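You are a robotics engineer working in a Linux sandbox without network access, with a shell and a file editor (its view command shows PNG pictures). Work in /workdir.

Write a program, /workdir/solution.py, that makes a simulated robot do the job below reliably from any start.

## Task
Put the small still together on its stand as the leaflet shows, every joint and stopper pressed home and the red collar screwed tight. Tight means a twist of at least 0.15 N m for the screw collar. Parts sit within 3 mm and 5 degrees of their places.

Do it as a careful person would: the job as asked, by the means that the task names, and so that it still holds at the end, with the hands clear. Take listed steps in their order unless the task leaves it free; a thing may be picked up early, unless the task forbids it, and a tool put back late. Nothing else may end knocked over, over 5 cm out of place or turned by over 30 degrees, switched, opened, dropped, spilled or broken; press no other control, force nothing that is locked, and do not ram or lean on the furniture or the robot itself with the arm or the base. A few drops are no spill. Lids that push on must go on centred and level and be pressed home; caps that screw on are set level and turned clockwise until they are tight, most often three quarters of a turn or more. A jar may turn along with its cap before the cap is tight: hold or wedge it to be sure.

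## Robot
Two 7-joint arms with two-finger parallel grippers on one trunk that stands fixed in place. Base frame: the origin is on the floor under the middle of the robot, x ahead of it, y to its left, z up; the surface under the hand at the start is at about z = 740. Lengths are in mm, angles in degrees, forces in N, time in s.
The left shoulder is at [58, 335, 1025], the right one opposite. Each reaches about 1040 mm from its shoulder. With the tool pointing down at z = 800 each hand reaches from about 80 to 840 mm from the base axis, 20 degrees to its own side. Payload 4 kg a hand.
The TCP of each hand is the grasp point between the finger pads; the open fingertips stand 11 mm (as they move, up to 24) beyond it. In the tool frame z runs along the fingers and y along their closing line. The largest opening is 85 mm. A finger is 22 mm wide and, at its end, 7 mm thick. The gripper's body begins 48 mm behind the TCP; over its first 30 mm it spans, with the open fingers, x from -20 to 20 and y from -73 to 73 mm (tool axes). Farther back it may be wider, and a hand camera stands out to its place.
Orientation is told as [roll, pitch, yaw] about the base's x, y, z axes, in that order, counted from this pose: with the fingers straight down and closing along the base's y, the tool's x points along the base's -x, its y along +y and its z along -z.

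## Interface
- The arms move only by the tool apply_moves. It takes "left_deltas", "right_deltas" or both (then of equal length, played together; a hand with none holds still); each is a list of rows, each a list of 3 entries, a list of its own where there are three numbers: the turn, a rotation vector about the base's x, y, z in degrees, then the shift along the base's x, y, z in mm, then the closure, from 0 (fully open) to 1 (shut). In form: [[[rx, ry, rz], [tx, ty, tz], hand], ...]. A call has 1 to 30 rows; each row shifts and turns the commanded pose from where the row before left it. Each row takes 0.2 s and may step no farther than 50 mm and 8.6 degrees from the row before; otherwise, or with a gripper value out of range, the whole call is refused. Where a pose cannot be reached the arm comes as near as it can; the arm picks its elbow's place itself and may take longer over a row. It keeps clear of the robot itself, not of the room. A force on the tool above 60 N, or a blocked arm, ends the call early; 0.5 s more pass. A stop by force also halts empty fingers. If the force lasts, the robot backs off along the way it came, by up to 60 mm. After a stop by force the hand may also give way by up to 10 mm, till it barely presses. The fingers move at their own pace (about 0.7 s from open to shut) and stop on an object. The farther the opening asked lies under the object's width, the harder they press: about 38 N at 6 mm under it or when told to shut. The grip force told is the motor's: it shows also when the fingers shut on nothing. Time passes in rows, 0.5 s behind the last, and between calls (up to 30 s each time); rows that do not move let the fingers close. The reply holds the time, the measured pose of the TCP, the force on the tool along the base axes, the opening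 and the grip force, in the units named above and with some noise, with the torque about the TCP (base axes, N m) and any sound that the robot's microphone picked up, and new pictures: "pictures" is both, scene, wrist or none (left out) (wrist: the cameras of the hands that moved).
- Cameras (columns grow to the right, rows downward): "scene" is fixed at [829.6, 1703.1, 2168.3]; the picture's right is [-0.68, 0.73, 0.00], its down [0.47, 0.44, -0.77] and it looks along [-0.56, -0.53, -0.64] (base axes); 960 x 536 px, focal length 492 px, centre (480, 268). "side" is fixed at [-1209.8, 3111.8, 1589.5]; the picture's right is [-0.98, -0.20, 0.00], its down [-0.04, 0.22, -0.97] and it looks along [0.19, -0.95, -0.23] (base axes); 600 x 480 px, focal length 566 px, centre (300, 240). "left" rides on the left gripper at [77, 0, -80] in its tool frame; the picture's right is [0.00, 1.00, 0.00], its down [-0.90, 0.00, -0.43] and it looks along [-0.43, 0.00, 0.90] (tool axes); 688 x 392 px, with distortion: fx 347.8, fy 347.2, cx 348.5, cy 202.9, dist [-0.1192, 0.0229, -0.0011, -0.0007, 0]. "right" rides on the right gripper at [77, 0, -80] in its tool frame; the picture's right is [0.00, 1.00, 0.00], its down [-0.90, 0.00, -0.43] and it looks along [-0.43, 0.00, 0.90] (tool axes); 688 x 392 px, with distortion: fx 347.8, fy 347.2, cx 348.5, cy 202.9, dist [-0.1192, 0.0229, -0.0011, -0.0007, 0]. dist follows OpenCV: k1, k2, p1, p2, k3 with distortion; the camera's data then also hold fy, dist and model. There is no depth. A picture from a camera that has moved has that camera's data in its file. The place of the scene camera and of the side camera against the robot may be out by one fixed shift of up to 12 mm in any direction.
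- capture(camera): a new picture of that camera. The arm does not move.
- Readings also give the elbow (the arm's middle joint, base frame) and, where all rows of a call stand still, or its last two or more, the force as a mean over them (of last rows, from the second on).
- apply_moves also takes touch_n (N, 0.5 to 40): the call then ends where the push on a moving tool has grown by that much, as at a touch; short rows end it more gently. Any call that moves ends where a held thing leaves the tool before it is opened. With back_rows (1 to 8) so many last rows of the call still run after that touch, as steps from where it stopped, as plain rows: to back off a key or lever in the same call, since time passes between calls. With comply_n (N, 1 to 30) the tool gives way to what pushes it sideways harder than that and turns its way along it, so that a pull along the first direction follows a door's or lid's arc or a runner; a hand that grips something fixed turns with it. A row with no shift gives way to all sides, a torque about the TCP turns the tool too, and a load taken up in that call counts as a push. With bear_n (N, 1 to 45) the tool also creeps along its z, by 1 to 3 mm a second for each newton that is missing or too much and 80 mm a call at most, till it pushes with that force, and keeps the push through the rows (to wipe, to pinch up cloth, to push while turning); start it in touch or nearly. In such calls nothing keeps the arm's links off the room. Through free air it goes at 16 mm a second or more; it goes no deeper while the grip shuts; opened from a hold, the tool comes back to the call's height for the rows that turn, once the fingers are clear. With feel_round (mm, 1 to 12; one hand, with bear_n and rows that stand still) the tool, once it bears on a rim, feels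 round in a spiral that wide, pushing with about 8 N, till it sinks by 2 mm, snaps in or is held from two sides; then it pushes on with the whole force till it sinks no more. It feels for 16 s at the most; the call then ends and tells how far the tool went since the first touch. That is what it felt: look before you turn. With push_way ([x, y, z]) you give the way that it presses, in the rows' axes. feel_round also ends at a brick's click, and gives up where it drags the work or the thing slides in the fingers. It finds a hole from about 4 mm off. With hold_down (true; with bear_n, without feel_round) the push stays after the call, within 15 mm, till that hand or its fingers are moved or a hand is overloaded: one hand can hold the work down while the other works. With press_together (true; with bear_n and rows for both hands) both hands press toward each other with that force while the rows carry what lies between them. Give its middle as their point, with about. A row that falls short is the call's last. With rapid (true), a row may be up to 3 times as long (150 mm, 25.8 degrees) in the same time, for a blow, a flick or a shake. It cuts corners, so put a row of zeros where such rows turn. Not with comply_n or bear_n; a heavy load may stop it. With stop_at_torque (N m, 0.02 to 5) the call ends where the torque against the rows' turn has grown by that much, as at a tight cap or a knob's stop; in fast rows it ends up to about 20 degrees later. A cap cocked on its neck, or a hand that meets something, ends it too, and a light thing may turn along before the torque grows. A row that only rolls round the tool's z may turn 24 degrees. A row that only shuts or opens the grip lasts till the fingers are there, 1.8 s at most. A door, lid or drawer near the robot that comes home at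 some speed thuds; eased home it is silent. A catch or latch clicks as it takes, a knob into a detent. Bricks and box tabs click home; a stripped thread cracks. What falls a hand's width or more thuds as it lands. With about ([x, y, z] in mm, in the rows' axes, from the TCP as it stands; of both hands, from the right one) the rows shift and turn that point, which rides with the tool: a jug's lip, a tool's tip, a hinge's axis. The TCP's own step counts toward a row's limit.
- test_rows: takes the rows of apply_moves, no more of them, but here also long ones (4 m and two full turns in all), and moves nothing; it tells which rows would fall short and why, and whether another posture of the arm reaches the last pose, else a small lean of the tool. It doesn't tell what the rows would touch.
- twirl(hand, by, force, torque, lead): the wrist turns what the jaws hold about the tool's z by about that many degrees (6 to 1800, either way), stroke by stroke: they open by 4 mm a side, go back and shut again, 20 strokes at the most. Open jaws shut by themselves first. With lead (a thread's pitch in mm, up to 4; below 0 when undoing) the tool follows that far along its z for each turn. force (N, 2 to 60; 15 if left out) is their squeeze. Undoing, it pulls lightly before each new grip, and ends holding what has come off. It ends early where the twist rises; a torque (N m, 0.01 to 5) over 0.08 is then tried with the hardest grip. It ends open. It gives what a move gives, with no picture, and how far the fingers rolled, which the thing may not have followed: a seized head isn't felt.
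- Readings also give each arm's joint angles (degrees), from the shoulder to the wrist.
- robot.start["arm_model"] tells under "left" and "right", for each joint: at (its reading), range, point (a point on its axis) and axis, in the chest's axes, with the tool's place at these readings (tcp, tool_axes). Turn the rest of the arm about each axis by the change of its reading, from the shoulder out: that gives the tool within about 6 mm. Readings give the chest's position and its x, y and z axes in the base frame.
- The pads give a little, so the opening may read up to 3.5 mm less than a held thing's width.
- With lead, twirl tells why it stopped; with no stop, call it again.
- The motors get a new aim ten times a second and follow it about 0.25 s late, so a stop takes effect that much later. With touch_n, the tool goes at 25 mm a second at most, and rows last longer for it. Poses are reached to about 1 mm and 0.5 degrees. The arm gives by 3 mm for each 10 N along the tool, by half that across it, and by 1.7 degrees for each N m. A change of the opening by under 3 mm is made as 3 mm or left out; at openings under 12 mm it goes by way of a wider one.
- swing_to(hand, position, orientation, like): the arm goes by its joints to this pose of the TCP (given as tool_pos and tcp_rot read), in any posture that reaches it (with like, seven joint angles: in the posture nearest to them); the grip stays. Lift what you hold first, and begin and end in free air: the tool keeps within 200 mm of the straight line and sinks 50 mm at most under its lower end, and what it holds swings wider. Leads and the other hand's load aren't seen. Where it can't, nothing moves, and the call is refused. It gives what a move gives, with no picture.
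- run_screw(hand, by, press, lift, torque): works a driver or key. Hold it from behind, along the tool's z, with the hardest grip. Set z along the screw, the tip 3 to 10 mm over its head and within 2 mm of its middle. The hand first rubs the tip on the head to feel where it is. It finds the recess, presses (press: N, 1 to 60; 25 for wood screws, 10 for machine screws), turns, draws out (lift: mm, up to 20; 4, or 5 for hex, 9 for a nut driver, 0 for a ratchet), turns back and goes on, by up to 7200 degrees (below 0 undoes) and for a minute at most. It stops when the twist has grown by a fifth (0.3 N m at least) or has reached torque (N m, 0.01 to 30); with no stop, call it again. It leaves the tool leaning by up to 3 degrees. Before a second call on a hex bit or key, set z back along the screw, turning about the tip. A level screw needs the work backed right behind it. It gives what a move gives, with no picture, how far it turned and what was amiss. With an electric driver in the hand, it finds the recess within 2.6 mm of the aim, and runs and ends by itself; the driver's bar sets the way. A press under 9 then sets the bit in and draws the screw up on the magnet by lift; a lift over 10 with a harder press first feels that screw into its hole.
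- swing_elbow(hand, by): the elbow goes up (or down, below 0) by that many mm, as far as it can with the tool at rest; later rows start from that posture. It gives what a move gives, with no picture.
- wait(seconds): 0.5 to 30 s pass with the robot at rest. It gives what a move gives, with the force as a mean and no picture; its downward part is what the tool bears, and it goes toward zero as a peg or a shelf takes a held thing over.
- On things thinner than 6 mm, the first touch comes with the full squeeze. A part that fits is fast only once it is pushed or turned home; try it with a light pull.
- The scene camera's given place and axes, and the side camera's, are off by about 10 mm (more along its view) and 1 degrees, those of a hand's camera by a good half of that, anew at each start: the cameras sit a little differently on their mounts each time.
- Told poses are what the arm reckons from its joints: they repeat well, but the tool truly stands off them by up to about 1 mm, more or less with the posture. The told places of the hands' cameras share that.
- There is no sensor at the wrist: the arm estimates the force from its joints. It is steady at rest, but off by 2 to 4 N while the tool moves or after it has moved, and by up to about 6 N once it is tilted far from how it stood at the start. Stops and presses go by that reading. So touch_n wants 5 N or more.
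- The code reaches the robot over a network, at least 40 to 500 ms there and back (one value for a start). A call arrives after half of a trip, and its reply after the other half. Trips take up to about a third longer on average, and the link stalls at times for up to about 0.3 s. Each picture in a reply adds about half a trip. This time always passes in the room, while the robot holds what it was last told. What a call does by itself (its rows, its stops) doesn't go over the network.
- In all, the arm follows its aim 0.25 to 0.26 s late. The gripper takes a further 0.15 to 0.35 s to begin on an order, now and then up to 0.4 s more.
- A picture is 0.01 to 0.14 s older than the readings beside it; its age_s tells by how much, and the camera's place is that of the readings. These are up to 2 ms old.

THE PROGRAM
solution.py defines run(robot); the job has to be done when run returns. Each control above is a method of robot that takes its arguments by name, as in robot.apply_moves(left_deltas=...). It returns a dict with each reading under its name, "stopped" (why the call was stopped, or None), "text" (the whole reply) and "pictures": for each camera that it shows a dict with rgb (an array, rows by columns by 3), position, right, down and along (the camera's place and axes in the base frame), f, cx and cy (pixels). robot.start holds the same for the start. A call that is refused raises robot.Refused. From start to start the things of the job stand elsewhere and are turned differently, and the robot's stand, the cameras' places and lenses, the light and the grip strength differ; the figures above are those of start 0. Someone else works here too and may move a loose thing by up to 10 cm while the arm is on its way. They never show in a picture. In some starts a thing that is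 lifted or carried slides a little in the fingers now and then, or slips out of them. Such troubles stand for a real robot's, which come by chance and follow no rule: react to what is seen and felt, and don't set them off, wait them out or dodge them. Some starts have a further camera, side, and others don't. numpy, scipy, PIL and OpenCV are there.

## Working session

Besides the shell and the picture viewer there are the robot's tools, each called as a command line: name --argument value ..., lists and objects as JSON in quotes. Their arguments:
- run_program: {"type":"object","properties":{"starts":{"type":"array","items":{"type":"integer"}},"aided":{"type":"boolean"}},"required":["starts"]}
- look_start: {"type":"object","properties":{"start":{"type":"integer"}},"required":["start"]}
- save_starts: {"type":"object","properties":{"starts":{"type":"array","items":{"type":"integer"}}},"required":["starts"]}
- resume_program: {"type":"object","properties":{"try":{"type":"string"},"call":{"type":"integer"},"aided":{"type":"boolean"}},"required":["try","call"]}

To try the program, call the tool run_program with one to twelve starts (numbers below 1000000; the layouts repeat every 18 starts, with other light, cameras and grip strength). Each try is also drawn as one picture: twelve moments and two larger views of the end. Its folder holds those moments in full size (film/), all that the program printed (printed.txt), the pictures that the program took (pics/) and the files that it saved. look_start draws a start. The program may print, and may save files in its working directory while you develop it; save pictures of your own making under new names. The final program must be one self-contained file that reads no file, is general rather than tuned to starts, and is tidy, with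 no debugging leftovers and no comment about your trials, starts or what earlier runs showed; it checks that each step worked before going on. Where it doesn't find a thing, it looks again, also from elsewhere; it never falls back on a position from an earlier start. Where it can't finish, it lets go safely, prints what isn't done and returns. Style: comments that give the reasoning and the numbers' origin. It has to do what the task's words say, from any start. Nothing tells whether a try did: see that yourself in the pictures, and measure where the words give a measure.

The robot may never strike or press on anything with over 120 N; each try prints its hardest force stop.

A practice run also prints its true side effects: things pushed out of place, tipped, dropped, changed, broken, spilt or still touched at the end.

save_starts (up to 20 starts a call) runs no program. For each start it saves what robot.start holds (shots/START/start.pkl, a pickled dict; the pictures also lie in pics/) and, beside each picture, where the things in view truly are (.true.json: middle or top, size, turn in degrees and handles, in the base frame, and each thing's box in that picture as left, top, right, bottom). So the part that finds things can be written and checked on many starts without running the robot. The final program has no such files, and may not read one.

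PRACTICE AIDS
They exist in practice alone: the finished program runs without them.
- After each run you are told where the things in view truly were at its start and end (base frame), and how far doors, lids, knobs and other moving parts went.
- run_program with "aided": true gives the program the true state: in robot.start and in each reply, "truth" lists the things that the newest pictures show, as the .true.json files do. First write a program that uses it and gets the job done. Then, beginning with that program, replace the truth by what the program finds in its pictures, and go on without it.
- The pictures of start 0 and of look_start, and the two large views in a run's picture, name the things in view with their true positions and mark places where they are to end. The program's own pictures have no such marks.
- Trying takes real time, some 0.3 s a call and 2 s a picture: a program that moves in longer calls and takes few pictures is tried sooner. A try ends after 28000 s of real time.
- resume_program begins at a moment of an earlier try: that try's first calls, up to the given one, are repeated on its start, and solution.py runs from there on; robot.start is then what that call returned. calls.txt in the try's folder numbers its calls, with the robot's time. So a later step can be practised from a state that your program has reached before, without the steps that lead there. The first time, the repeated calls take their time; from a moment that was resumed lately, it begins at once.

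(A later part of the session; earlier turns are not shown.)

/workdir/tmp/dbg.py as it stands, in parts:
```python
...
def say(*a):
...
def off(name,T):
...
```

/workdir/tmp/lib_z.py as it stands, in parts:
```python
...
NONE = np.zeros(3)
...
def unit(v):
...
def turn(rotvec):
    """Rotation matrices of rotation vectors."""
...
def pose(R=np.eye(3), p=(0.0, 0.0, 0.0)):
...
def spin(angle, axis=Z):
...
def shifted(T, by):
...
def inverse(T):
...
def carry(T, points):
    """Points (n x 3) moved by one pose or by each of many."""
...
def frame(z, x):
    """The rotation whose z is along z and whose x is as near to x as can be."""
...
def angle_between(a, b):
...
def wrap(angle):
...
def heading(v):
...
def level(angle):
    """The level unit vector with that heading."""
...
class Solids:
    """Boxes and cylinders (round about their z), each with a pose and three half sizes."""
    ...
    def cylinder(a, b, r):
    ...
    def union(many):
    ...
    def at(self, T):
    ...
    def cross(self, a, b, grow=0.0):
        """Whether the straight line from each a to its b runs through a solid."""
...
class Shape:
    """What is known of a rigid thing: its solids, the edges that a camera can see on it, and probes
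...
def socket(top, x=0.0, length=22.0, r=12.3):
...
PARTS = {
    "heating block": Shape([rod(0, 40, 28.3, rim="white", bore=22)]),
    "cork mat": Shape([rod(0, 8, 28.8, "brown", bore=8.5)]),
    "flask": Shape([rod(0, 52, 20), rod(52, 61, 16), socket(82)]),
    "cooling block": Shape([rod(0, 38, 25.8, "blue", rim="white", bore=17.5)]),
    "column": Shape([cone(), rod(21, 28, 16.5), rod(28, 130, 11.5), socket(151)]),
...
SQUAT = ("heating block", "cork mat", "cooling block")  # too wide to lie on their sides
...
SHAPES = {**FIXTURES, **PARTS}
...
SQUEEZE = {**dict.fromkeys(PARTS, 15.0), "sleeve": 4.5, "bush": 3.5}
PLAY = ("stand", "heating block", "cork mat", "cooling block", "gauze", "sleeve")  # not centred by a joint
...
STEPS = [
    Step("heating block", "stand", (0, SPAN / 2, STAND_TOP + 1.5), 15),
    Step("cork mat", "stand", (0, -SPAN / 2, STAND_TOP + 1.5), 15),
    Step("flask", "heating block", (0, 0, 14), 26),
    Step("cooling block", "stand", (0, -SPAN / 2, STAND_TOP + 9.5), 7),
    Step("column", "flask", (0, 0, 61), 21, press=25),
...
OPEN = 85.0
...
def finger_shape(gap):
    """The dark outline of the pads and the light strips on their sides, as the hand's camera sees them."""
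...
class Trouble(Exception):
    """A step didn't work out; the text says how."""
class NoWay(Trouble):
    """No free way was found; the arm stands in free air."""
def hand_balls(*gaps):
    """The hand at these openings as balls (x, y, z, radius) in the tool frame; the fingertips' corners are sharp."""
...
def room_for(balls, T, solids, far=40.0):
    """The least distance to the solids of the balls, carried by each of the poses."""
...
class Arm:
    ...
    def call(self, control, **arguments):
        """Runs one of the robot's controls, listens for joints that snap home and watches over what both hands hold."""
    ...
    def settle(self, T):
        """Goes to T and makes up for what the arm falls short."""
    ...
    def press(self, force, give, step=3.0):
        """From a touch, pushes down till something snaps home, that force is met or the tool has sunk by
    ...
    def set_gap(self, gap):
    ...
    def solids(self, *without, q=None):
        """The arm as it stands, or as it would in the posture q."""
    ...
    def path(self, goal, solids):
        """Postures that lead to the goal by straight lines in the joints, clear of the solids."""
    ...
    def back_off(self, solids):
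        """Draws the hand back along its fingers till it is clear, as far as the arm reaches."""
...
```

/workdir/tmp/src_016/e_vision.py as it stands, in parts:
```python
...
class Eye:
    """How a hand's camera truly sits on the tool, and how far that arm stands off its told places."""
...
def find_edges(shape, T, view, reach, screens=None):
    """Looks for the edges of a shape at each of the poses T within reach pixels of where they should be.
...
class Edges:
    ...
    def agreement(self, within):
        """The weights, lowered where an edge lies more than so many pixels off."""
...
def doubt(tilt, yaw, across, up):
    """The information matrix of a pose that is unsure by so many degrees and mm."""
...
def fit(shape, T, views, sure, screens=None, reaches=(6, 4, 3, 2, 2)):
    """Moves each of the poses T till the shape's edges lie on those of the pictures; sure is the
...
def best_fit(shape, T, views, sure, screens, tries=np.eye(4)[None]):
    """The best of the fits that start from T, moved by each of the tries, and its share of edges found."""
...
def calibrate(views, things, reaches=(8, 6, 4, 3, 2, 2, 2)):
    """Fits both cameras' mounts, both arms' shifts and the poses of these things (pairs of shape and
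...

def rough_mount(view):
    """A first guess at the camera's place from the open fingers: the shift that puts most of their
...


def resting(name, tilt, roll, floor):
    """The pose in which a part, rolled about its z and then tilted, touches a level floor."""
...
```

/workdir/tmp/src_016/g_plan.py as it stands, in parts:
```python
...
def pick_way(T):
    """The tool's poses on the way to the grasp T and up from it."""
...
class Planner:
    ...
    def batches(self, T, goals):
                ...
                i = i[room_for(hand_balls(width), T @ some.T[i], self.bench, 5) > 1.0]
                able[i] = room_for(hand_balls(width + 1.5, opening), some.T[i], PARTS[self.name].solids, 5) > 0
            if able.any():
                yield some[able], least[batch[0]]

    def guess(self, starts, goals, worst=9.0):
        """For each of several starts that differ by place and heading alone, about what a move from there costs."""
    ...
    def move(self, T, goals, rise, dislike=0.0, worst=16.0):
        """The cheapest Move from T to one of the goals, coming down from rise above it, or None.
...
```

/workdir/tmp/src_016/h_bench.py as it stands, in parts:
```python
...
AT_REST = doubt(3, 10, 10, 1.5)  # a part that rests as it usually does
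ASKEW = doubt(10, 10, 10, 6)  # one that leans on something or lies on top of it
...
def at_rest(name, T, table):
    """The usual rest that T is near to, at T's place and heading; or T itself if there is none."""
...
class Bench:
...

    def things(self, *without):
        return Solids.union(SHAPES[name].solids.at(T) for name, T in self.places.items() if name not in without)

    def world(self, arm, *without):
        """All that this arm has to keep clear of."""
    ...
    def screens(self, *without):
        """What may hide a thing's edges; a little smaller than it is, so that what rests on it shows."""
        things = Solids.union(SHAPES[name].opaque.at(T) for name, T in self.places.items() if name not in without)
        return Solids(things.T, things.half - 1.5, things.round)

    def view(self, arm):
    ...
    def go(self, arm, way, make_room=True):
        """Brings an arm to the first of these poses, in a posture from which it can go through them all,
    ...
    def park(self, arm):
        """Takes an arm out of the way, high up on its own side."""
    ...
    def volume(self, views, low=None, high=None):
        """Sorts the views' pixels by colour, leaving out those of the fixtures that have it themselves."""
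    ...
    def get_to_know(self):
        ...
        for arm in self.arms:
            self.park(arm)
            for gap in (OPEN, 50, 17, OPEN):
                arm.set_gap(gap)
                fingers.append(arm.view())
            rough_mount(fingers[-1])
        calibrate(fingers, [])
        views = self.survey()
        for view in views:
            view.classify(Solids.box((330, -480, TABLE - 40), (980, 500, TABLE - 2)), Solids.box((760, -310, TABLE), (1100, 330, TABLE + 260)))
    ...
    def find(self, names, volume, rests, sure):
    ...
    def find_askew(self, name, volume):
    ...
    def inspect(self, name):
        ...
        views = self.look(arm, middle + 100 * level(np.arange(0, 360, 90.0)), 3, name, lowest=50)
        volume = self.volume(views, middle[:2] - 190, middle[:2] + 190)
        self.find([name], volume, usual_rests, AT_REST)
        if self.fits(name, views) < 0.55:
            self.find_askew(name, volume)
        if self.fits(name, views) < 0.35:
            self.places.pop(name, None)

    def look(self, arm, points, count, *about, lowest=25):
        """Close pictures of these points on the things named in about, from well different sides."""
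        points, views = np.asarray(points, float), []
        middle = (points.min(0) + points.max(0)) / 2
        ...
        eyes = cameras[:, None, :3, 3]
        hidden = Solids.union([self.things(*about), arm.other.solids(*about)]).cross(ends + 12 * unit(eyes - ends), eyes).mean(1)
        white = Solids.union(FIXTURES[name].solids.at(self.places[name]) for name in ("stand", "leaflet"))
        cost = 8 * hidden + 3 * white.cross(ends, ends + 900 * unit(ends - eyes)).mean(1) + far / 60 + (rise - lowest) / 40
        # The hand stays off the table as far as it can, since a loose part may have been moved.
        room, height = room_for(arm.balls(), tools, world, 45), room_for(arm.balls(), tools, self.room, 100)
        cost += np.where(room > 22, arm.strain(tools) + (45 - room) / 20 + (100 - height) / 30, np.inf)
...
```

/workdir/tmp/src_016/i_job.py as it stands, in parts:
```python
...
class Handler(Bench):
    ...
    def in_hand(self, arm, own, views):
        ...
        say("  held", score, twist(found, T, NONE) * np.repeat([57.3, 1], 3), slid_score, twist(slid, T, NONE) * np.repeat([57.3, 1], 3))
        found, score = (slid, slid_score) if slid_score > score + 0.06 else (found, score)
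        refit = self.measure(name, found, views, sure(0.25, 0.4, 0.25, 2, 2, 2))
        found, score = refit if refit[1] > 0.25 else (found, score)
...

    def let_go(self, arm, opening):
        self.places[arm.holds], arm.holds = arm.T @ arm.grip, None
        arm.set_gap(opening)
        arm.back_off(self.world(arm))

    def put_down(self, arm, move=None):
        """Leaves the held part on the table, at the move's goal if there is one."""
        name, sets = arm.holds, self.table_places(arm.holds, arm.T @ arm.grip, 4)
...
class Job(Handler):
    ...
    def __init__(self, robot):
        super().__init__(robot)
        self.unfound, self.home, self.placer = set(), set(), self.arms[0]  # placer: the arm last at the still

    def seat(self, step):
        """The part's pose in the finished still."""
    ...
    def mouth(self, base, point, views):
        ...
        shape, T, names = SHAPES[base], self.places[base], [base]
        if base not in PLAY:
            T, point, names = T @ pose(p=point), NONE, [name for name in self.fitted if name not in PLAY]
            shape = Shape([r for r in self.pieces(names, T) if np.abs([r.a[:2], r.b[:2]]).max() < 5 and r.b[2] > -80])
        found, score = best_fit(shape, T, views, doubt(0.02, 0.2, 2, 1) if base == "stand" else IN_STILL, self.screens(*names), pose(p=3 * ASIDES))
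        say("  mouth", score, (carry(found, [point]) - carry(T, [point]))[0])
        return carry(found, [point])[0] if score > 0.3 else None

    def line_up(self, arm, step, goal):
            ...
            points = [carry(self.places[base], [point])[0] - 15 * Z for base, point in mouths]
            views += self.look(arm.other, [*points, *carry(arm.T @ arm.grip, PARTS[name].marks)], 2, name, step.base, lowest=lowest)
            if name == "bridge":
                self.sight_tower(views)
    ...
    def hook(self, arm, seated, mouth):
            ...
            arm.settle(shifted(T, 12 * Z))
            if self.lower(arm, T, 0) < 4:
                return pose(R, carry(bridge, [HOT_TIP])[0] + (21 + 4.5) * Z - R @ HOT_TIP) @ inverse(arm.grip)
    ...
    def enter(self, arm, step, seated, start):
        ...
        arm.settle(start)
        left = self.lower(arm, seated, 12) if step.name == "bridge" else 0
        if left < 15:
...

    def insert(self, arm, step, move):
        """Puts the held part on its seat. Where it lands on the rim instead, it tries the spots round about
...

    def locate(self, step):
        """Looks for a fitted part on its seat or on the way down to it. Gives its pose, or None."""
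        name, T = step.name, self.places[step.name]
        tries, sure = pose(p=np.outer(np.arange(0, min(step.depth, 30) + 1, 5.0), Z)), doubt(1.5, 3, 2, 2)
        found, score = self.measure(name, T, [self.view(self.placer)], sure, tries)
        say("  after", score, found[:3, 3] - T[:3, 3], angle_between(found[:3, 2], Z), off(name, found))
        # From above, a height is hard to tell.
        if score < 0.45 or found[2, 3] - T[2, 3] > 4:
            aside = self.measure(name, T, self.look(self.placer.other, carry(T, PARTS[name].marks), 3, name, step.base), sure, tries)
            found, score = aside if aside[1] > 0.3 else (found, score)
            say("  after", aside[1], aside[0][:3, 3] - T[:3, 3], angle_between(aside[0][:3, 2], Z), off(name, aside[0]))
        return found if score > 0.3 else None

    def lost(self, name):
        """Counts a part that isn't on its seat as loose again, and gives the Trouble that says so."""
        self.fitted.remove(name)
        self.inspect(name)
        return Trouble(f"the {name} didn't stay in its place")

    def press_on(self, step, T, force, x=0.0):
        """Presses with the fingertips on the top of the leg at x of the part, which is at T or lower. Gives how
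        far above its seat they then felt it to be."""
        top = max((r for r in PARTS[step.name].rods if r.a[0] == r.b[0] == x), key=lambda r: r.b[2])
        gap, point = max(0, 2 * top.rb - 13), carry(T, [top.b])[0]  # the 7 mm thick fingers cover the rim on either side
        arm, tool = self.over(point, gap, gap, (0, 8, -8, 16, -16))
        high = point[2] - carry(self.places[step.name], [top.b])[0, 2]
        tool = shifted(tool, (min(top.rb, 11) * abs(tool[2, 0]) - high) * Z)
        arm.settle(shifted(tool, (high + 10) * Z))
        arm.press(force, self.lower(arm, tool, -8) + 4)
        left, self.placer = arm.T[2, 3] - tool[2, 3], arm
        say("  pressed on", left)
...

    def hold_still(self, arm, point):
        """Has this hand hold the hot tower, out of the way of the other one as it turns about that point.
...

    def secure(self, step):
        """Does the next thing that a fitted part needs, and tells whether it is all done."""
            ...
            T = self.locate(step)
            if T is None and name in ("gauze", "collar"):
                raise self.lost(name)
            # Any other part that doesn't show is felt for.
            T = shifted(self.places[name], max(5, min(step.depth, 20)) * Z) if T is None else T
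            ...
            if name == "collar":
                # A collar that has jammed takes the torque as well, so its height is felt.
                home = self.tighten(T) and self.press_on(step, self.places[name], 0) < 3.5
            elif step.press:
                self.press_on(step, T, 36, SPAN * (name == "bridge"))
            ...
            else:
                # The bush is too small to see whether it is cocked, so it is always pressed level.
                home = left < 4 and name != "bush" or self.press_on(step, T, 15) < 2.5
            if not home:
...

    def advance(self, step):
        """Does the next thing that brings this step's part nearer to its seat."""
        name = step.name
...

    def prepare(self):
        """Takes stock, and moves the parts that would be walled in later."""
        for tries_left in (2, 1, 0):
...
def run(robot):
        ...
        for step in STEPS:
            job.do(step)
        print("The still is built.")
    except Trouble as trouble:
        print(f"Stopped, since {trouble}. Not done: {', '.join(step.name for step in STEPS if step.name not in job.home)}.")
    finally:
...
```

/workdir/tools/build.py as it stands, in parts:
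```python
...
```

```bash
cd /workdir; cat > tmp/e1.py <<'E'
from ed import edit
edit('src/e_vision.py',('def rough_mount(view):','def resting('),'''def rough_mount(views):
    """A first guess at a camera's place from its views of the fingers: the shift, out of all within 28 mm,
    that puts most of their edges on edges of the pictures. Gives the share of those edges."""
    eye = views[0].eye
    for span, step, reach in ((28, 4.0, 7), (4, 1.0, 3)):
        shifts = np.array(list(itertools.product(np.arange(-span, span + step, step), repeat=3)))
        edges = [find_edges(finger_shape(view.gap), view.tool @ pose(p=-shifts), view, reach) for view in views]
        share = np.concatenate([e.agreement(1.5 * reach) for e in edges], 1).mean(1)
        eye.mount = shifted(eye.mount, shifts[np.argmax(share)])
    return share.max()


''')
edit('src/h_bench.py','''            self.park(arm)
            for gap in (OPEN, 50, 17, OPEN):
                arm.set_gap(gap)
                fingers.append(arm.view())
            rough_mount(fingers[-1])
''','''            self.park(arm)
            arm.eye = Eye()
            for gap in (OPEN, 50, 17, OPEN):
                arm.set_gap(gap)
                fingers.append(arm.view())
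            if rough_mount(fingers[-4:]) < 0.4:
                raise Trouble(f"the {arm.side} camera doesn't show its fingers")
''','''        things = Solids.union(SHAPES[name].opaque.at(T) for name, T in self.places.items() if name not in without)
''','''        things = Solids.union(SHAPES[name].opaque.at(T) for name, T in self.all_places().items() if name not in without)
''','''    def things(self, *without):
''','''    def all_places(self):
        """The places of the things that stand and of those that are held."""
        return {**self.places, **{arm.holds: arm.T @ arm.grip for arm in self.arms if arm.holds}}

    def things(self, *without):
''','''        hidden = Solids.union([self.things(*about), arm.other.solids(*about)]).cross(ends + 12 * unit(eyes - ends), eyes).mean(1)
''','''        hidden = Solids.union([self.things(*about), arm.other.solids(*about)]).cross(ends + 12 * unit(eyes - ends), eyes)
        # The things in question hide each other too, where they stand far apart like the two towers.
        own = Solids.union(SHAPES[name].solids.at(T) for name, T in self.all_places().items() if name in about)
        hidden = (hidden | own.cross(ends + 70 * unit(eyes - ends), eyes, grow=4)).mean(1)
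''','''        volume = self.volume(views, middle[:2] - 190, middle[:2] + 190)
        self.find([name], volume, usual_rests, AT_REST)
        if self.fits(name, views) < 0.55:
            self.find_askew(name, volume)
        if self.fits(name, views) < 0.35:
            self.places.pop(name, None)
''','''        volume = self.volume(views, middle[:2] - 190, middle[:2] + 190)
        unmoved, score = self.measure(name, self.places[name], views, AT_REST)
        self.find([name], volume, usual_rests, AT_REST)
        if self.fits(name, views) < 0.55:
            self.find_askew(name, volume)
        if self.fits(name, views) < score - 0.1:
            self.places[name] = at_rest(name, unmoved, self.table)
        if self.fits(name, views) < 0.35:
            self.places.pop(name, None)
''')
edit('src/g_plan.py','''                able[i] = room_for(hand_balls(width + 1.5, opening), some.T[i], PARTS[self.name].solids, 5) > 0
''','''                able[i] = room_for(hand_balls(width + 1.5, opening), some.T[i], PARTS[self.name].solids, 5) > 0
                # An open finger that is still close to a branch or a nipple may catch on it as it leaves.
                spare = min(5, (opening - width) / 2)
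                some.cost[i] += spare - room_for(hand_balls(opening), some.T[i], PARTS[self.name].solids, spare)
''')
edit('src/i_job.py','''        found, score = (slid, slid_score) if slid_score > score + 0.06 else (found, score)
''','''        # A part with few edges in sight can seem to fit a little better when askew, so that has to be a good fit.
        if slid_score > score + 0.06 and (slid_score > 0.45 or score < 0.25):
            found, score = slid, slid_score
''','''    def let_go(self, arm, opening):
        self.places[arm.holds], arm.holds = arm.T @ arm.grip, None
        arm.set_gap(opening)
        arm.back_off(self.world(arm))
''','''    def release(self, arm, opening):
        """Opens the fingers and draws them back. What load was left on them makes the arm spring as they
        open, which is taken back first."""
        T = arm.T
        arm.set_gap(opening)
        if np.linalg.norm(arm.T[:3, 3] - T[:3, 3]) > 0.7:
            arm.move(T)
        arm.back_off(self.world(arm))

    def let_go(self, arm, opening):
        self.places[arm.holds], arm.holds = arm.T @ arm.grip, None
        self.release(arm, opening)
''',('''        if base not in PLAY:
            T, point, names''','''        found, score = best_fit(shape, T, views, doubt(0.02'''),'''        if base not in PLAY:
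            T, point = T @ pose(p=point), NONE
            under = {name: [r for r in self.pieces([name], T) if np.abs([r.a[:2], r.b[:2]]).max() < 5 and r.b[2] > -80]
                     for name in self.fitted if name not in PLAY}
            shape, names = Shape(sum(under.values(), [])), [name for name in under if under[name]]
''','''            views += self.look(arm.other, [*points, *carry(arm.T @ arm.grip, PARTS[name].marks)], 2, name, step.base, lowest=lowest)
''','''            views += self.look(arm.other, [*points, *carry(arm.T @ arm.grip, PARTS[name].marks)], 2, name, *dict(mouths), lowest=lowest)
''','if self.lower(arm, T, 0) < 4:','if self.lower(arm, T, 0) < 2.5:',
('''        left = self.lower(arm, seated, 12) if step''','''    def insert(self'''),'''        # The bridge's cones have to go halfway in without a touch; else one of them is beside its socket.
        if step.name != "bridge" or self.lower(arm, seated, 12) < 13.2:
            left = self.lower(arm, seated, step.short - 3, 1 if step.depth < 50 else 2)
            if step.press and left < step.depth - 1.7 and arm.snaps == snaps:
                arm.press(step.press, max(left, 1) + 3)
                left = arm.T[2, 3] - seated[2, 3]
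            if arm.snaps > snaps:
                self.home.add(step.name)
            if step.name in self.home or left < step.depth * (0.25 if step.name == "bridge" else 0.5 if step.press or step.depth < 16 else 0.75):
                return True
        arm.move(start, step=2)
        return False

''','''        arm.set_gap(opening)
        arm.back_off(self.world(arm))
        self.placer = arm
        return False
''','''        self.release(arm, opening)
        self.placer = arm
        return False
''',('    def locate(self','    def press_on('),'''    def locate(self, step):
        """Looks for a fitted part on its seat, on the way down to it or cocked in its mouth. Gives its pose, or None."""
        name, T, shape = step.name, self.places[step.name], PARTS[step.name]
        high, sure = pose(p=np.outer(np.arange(0, min(step.depth, 30) + 1, 5.0), Z)), doubt(1.5, 3, 2, 2)
        found, score = self.measure(name, T, [self.view(self.placer)], sure, high)
        say("  after", score, found[:3, 3] - T[:3, 3], angle_between(found[:3, 2], Z), off(name, found))
        # From above, a height is hard to tell, and a cocked bush looks much like a level one.
        if score < 0.45 or found[2, 3] - T[2, 3] > 4 or name == "bush":
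            views = self.look(self.placer.other, carry(T, shape.marks), 3, name, step.base)
            aside = self.measure(name, T, views, sure, high)
            # From one of these tilts to the next, the part's corners move by 3 mm, which the fit can bridge.
            tilts = np.degrees(np.arange(3.0, 10, 3) / np.linalg.norm(shape.hull - shape.middle, axis=1).max())
            R = turn(np.multiply.outer(tilts, level(np.arange(0, 360, 45.0)))).reshape(-1, 3, 3)
            cocked = self.measure(name, T, views, ASKEW, pose(R, 5.5 * Z - 3 * R[:, :, 2]))
            say("  after", aside[1], aside[0][:3, 3] - T[:3, 3], angle_between(aside[0][:3, 2], Z), off(name, aside[0]), cocked[1], angle_between(cocked[0][:3, 2], Z), off(name, cocked[0]))
            aside = cocked if cocked[1] > aside[1] + 0.1 else aside
            found, score = aside if aside[1] > 0.3 else (found, score)
        return found if score > 0.3 else None

    def lost(self, name, T=None):
        """Counts a part that isn't on its seat as loose again, at T if that is known, and gives the Trouble that says so."""
        self.fitted.remove(name)
        if T is None:
            self.inspect(name)
        else:
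            self.places[name] = T
        self.inspected = name
        return Trouble(f"the {name} didn't stay in its place")

''','''        arm.press(force, self.lower(arm, tool, -8) + 4)
''','''        arm.press(force, max(self.lower(arm, tool, -8), 0) + 4)
''',('    def hold_still(self','    def secure(self'),'''    def take_hold(self, names, arms, others=Solids()):
        """Grips the first of these fitted parts that one of the arms can get at, and gives that arm."""
        for name in names:
            T = self.places[name]
            if move := self.planner(name, Solids.union([self.things(name), others]), arms).move(T, T[None], 0):
                break
        else:
            raise NoWay(f"the {names[0]} can't be held")
        arm, tool = move.arm, T @ move.grasp.T
        say("  holder", name, arm.side, move.cost, angle_between(tool[:3, 2], -Z), move.grasp.T[:3, 3], move.grasp.width, tool[:3, 1])
        arm.set_gap(move.grasp.opening)
        self.go(arm, pick_way(tool)[:5], make_room=arm.other in arms)
        if not all(arm.move(tool, step=3, touch=10) for _ in range(3)):
            arm.set_gap(max(0, move.grasp.width - SQUEEZE[name]))
        say("  grip", arm.gap, arm.force)
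        if abs(arm.gap - move.grasp.width) > 4:
            self.release(arm, move.grasp.opening)
            raise Trouble(f"the fingers didn't get hold of the {name}")
        return arm

    def tighten(self, T):
        """One hand screws the collar at T down, while the other keeps the still from turning along, which would
        tip the cold tower over. Tells whether the collar took the torque twice."""
        point, stops = carry(T, [(0, 0, 4)])[0], 0
        # The bridge is free to be held only from the right.
        arm, tool = self.over(point, 26, 46, (0,), shun_right=10)
        # The turning fingers sweep 60 mm round the point, and the camera 105 mm.
        arm.claim = Solids.union(Solids.cylinder(point + up * Z, point + 400 * Z, radius) for up, radius in ((-8, 60), (85, 105)))
        # The bridge gives a lever; the column is held by friction alone.
        holder = self.take_hold(("bridge", "column"), [arm.other], Solids.union([arm.solids(), arm.claim]))
        try:
            seen, score = self.measure("collar", T, [self.view(arm)], doubt(0.3, 1, 2, 0.3))
            say("  collar", score, seen[:3, 3] - T[:3, 3], off("collar", seen))
            x, y, top = tool[:3, 3] + (seen - T)[:3, 3] * (score > 0.3) * (1, 1, 0)
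            for _ in range(8):
                # Each call leaves the tool a little askew.
                arm.settle(pose(frame(-Z, arm.T[:3, 0]), (x, y, np.clip(arm.T[2, 3], top - 7.5, top))))
                reply = arm.call("twirl", hand=arm.side, by=450, force=25, torque=TIGHT, lead=PITCH)
                arm.closure, self.screwed = 1 - arm.gap / OPEN, self.screwed + abs(reply["fingers rolled"])
                say("  twirl", arm.T[:3, 3] - (x, y, top), reply["fingers rolled"], reply["strokes"], reply["stopped"], arm.other.force)
                stops = stops + 1 if "twist" in (reply["stopped"] or "") else 0
                if stops > 1 and abs(reply["fingers rolled"]) < 45:
                    return True
            return False
        finally:
            for hand in (arm, holder):
                self.release(hand, min(hand.gap + 10, OPEN))

''',('''            if T is None and name in ("gauze", "collar"):''','''            # Any other part that'''),'''            if (name in (*SQUAT, "gauze", "collar")) if T is None else angle_between(T[:3, 2], Z) > 15:
                raise self.lost(name, T)
''','''                # A collar that has jammed takes the torque as well, so its height is felt.
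                home = self.tighten(T) and self.press_on(step, self.places[name], 0) < 3.5
''','''                # A collar that has jammed takes the torque as well; if that comes early, its height is felt.
                home = self.tighten(T) and (self.screwed > 1000 or self.press_on(step, self.places[name], 0) < 1.5)
''','''                # The bush is too small to see whether it is cocked, so it is always pressed level.
''','''                # A slight tilt of the small bush doesn't show, so it is always pressed level.
''','''self.arms[0]  # placer: the arm last at the still
''','''self.arms[0]  # placer: the arm last at the still
        self.screwed = 0.0  # how far the collar has been turned
''','''    def advance(self, step):
''','''    def true_up(self):
        """Pressing the plug and the stopper home draws the whole still toward its cold side and turns the cold
        tower, each by up to 3 mm. Puts one of these right, and tells whether there was no need to."""
        steps = [step for step in STEPS if step.name in ("plug", "stopper", "collar")]
        seats = np.array([self.seat(step) for step in steps])
        views = self.look(self.placer.other, seats[:, :3, 3] + 15 * Z, 3, "plug", "stopper", "collar", "bridge", "drying tube", "thermometer")
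        fits = [self.measure(step.name, T, views, IN_STILL, pose(p=3 * ASIDES)) for step, T in zip(steps, seats)]
        say("  still", *(x for step, (T, score), seat in zip(steps, fits, seats) for x in (score, T[:3, 3] - seat[:3, 3], off(step.name, T))))
        if min(score for _, score in fits) < 0.3:
            raise Trouble("the finished still can't be made out")
        plug, stopper, collar = (T[:3, 3] for T, _ in fits)
        drawn, turned = (stopper + collar - seats[1:, :3, 3].sum(0))[1] / 2, wrap(heading(plug - stopper) + 90)
        axis = pose(p=stopper)
        if abs(drawn) > 1.4:
            names, error = ("bridge",), pose(p=drawn * Y)
        elif abs(turned) > 2:
            names, error = ("drying tube", "plug"), axis @ spin(turned) @ inverse(axis)
        else:
            return True
        say("  true up", drawn, turned)
        places = dict(self.places)
        self.places.update({name: error @ places[name] for name in names})
        try:
            self.placer = arm = self.take_hold(names, self.arms)
        finally:
            self.places = places
        arm.move(inverse(error) @ arm.T, step=1)
        self.release(arm, arm.gap + 10)
        return False

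    def advance(self, step):
''','''    def prepare(self):
''','''    def finish(self):
        for _ in range(5):
            with contextlib.suppress(Trouble):
                if self.true_up():
                    return
        raise Trouble("the still wasn't seen to stand true")

    def prepare(self):
''','''            job.do(step)
        print("The still is built.")
''','''            job.do(step)
        job.finish()
        print("The still is built.")
''')
E
PYTHONPATH=tools python tmp/e1.py && cat > tmp/t5.py <<'E'
import sys;sys.path.insert(0,'/workdir/tools')
from common import *
np.set_printoptions(precision=1)
out=[]
for r in sorted(glob.glob('runs/016_*')+glob.glob('runs/015_*')):
    fs=sorted(glob.glob(r+'/v*.pkl'))[:8]
    for k in (0,4):
        V=[load_view(f,{}) for f in fs[k:k+4]];e=Eye()
        for v in V: v.eye=e
        t=time.time();s=rough_mount(V);m=e.mount[:3,3].copy();calibrate(V,[]);out.append('%.2f/%.1f'%(s,np.linalg.norm(e.mount[:3,3]-m)))
print(*out,time.time()-t)
E
timeout 500 python tmp/t5.py
```

```text
0.48/0.9 0.52/1.9 0.51/1.0 0.54/1.1 0.50/2.1 0.54/1.3 0.53/1.3 0.62/1.0 0.56/1.2 0.60/0.3 0.52/1.3 0.56/1.1 0.46/1.6 0.58/1.6 0.47/1.2 0.51/1.3 0.49/1.0 0.47/0.6 0.59/0.4 0.54/0.2 0.60/1.0 0.60/0.8 0.60/0.6 0.57/1.2 0.68/0.8 0.49/0.9 0.54/0.3 0.60/1.5 0.51/0.5 0.59/0.9 0.59/1.5 0.55/0.7 0.66/0.3 0.52/0.9 0.58/1.1 0.54/1.5 0.57/0.9 0.57/0.7 0.61/0.9 0.56/0.8 0.51/0.7 0.63/1.0 0.51/0.9 0.56/1.4 0.56/1.2 0.53/0.3 0.53/1.0 0.52/1.1 0.7381446361541748
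```

```bash
cd /workdir && ls && wc -l src/*.py && cat tools/fake.py
```

```text
pics
runs
shots
solution.py
src
start0
tmp
tools
    86 src/a_head.py
    91 src/b_kin.py
   188 src/c_shapes.py
   164 src/d_things.py
   374 src/e_vision.py
   283 src/f_motion.py
   206 src/g_plan.py
   259 src/h_bench.py
   635 src/i_job.py
  2286 total
"A robot without physics or pictures, to catch errors in the planning and bookkeeping."
import sys;sys.path.insert(0,'/workdir/tools')
import os
os.environ['OPENBLAS_NUM_THREADS']='1'
import build,pickle,time,numpy as np,re
np.set_printoptions(precision=1,suppress=True,linewidth=200)
L=build.load('x');globals().update({k:v for k,v in vars(L).items() if k[0]!='_'})
VERBOSE='-v' in sys.argv
def say(*a):
    if VERBOSE or not str(a[0]).startswith('  ') or 'cornered' in str(a[0]): print(' '.join('%.1f'%x if isinstance(x,(float,np.floating)) else str(x) for x in a if x is not None),flush=True)
L.say=say;L.off=lambda *a:None
class Fake:
    class Refused(Exception): pass
    def __init__(s,n):
        s.start=pickle.load(open(f'/workdir/shots/{n}/start.pkl','rb'));s.r=dict(s.start);s.kin={k:Kinematics(s.start,k) for k in SIDES};s.t=0;s.calls=0;s.pics=0;s.job=None;s.width={k:0 for k in SIDES}
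        for k in SIDES: s.put(k,np.array(s.r[k+'_joint angles']))
    def put(s,k,q):
        T=s.kin[k].forward(q)[0];s.r.update({k+'_joint angles':q,k+'_tool_pos':T[:3,3],k+'_tcp_rot':told_angles(T),'stopped':None,'text':''});s.calls+=1;return dict(s.r)
    def swing_to(s,hand,position,orientation,like):
        T=pose(Rotation.from_euler('xyz',orientation,degrees=True).as_matrix()@TOOL_DOWN,position);q=s.kin[hand].follow(np.array(like),T)[0]
        s.t+=1.2+np.abs(q-s.r[hand+'_joint angles']).max()/28;return s.put(hand,q)
    def apply_moves(s,left_deltas=None,right_deltas=None,**o):
        k='left' if left_deltas else 'right';q=np.array(s.r[k+'_joint angles']);T=s.kin[k].forward(q)[0];assert len(left_deltas or right_deltas)<=30
        for r,t,c in left_deltas or right_deltas:
            assert np.linalg.norm(t)<=50 and np.linalg.norm(r)<=8.6
            T=pose(turn(r)@T[:3,:3],T[:3,3]+t);q,ok=s.kin[k].follow(q,T);s.t+=0.2
            if not ok: print('!! row falls short',k,q)
        g=85*(1-c)
        if g>s.width[k]+1 and s.job.arms[k=='right'].holds is None and s.r[k+'_finger_gap']==s.width[k]: s.width[k]=0
        s.r[k+'_finger_gap']=max(g,s.width[k]);s.t+=0.7;return s.put(k,q)
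    def twirl(s,hand,**k): return {**s.put(hand,np.array(s.r[hand+'_joint angles'])),'stopped':'twist','fingers rolled':3,'strokes':1}
def poses_of(n):
    return dict(pickle.load(open('/workdir/tmp/poses2.pkl','rb'))[n])
def play(n):
    r=Fake(n);j=r.job=Job(r);F=poses_of(n)
    j.places={k:(at_rest(k,T,F['stand'][2,3]) if k in PARTS else T) for k,T in F.items() if T is not None};j.room=room_round(F['stand'][:3,3])
    def view(a): r.pics+=1;return type('V',(),{'eye':a.eye})
    Arm.view=view;L.best_fit=lambda shape,T,*a,**k:(T,0.8);Arm.press=lambda a,*x:setattr(a,"heard",a.heard+1)
    lower=Job.lower
    def l2(arm,T,*a,**k):
        h=lower(j,arm,T,*a,**k)
        if h<0: arm.move(T);h=0
        return h
    j.lower=l2;j.get_to_know=lambda:None;j.inspect=lambda name:None
    pick=Job.pick
    def p2(s,name,move):
        move.arm.set_gap(move.grasp.opening);r.width[move.arm.side]=move.grasp.width
        try: pick(s,name,move)
        except Trouble: r.width[move.arm.side]=0;raise
    hs=Job.hold_still
    def h2(arm,point):
        try: hs(j,arm,point)
        except Trouble as e:
            if 'get hold' not in str(e): raise
    j.hold_still=h2
    j.pick=lambda name,move:p2(j,name,move)
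    return r,j
if __name__=='__main__':
  for n in [int(a) for a in sys.argv[1:] if a[0]!='-']:
    r,j=play(n);t0=time.time();print('== layout',n);j.prepare()
    for st in STEPS:
        try: j.do(st)
        except Trouble as e:
            print('!!',st.name,repr(e));j.places[st.name]=j.seat(st);j.fitted.append(st.name)
            for a in j.arms: a.holds=None;r.width[a.side]=0
    print('robot %.0f s, %d calls, %d pics, cpu %.0f'%(r.t,r.calls,r.pics,time.time()-t0))
```

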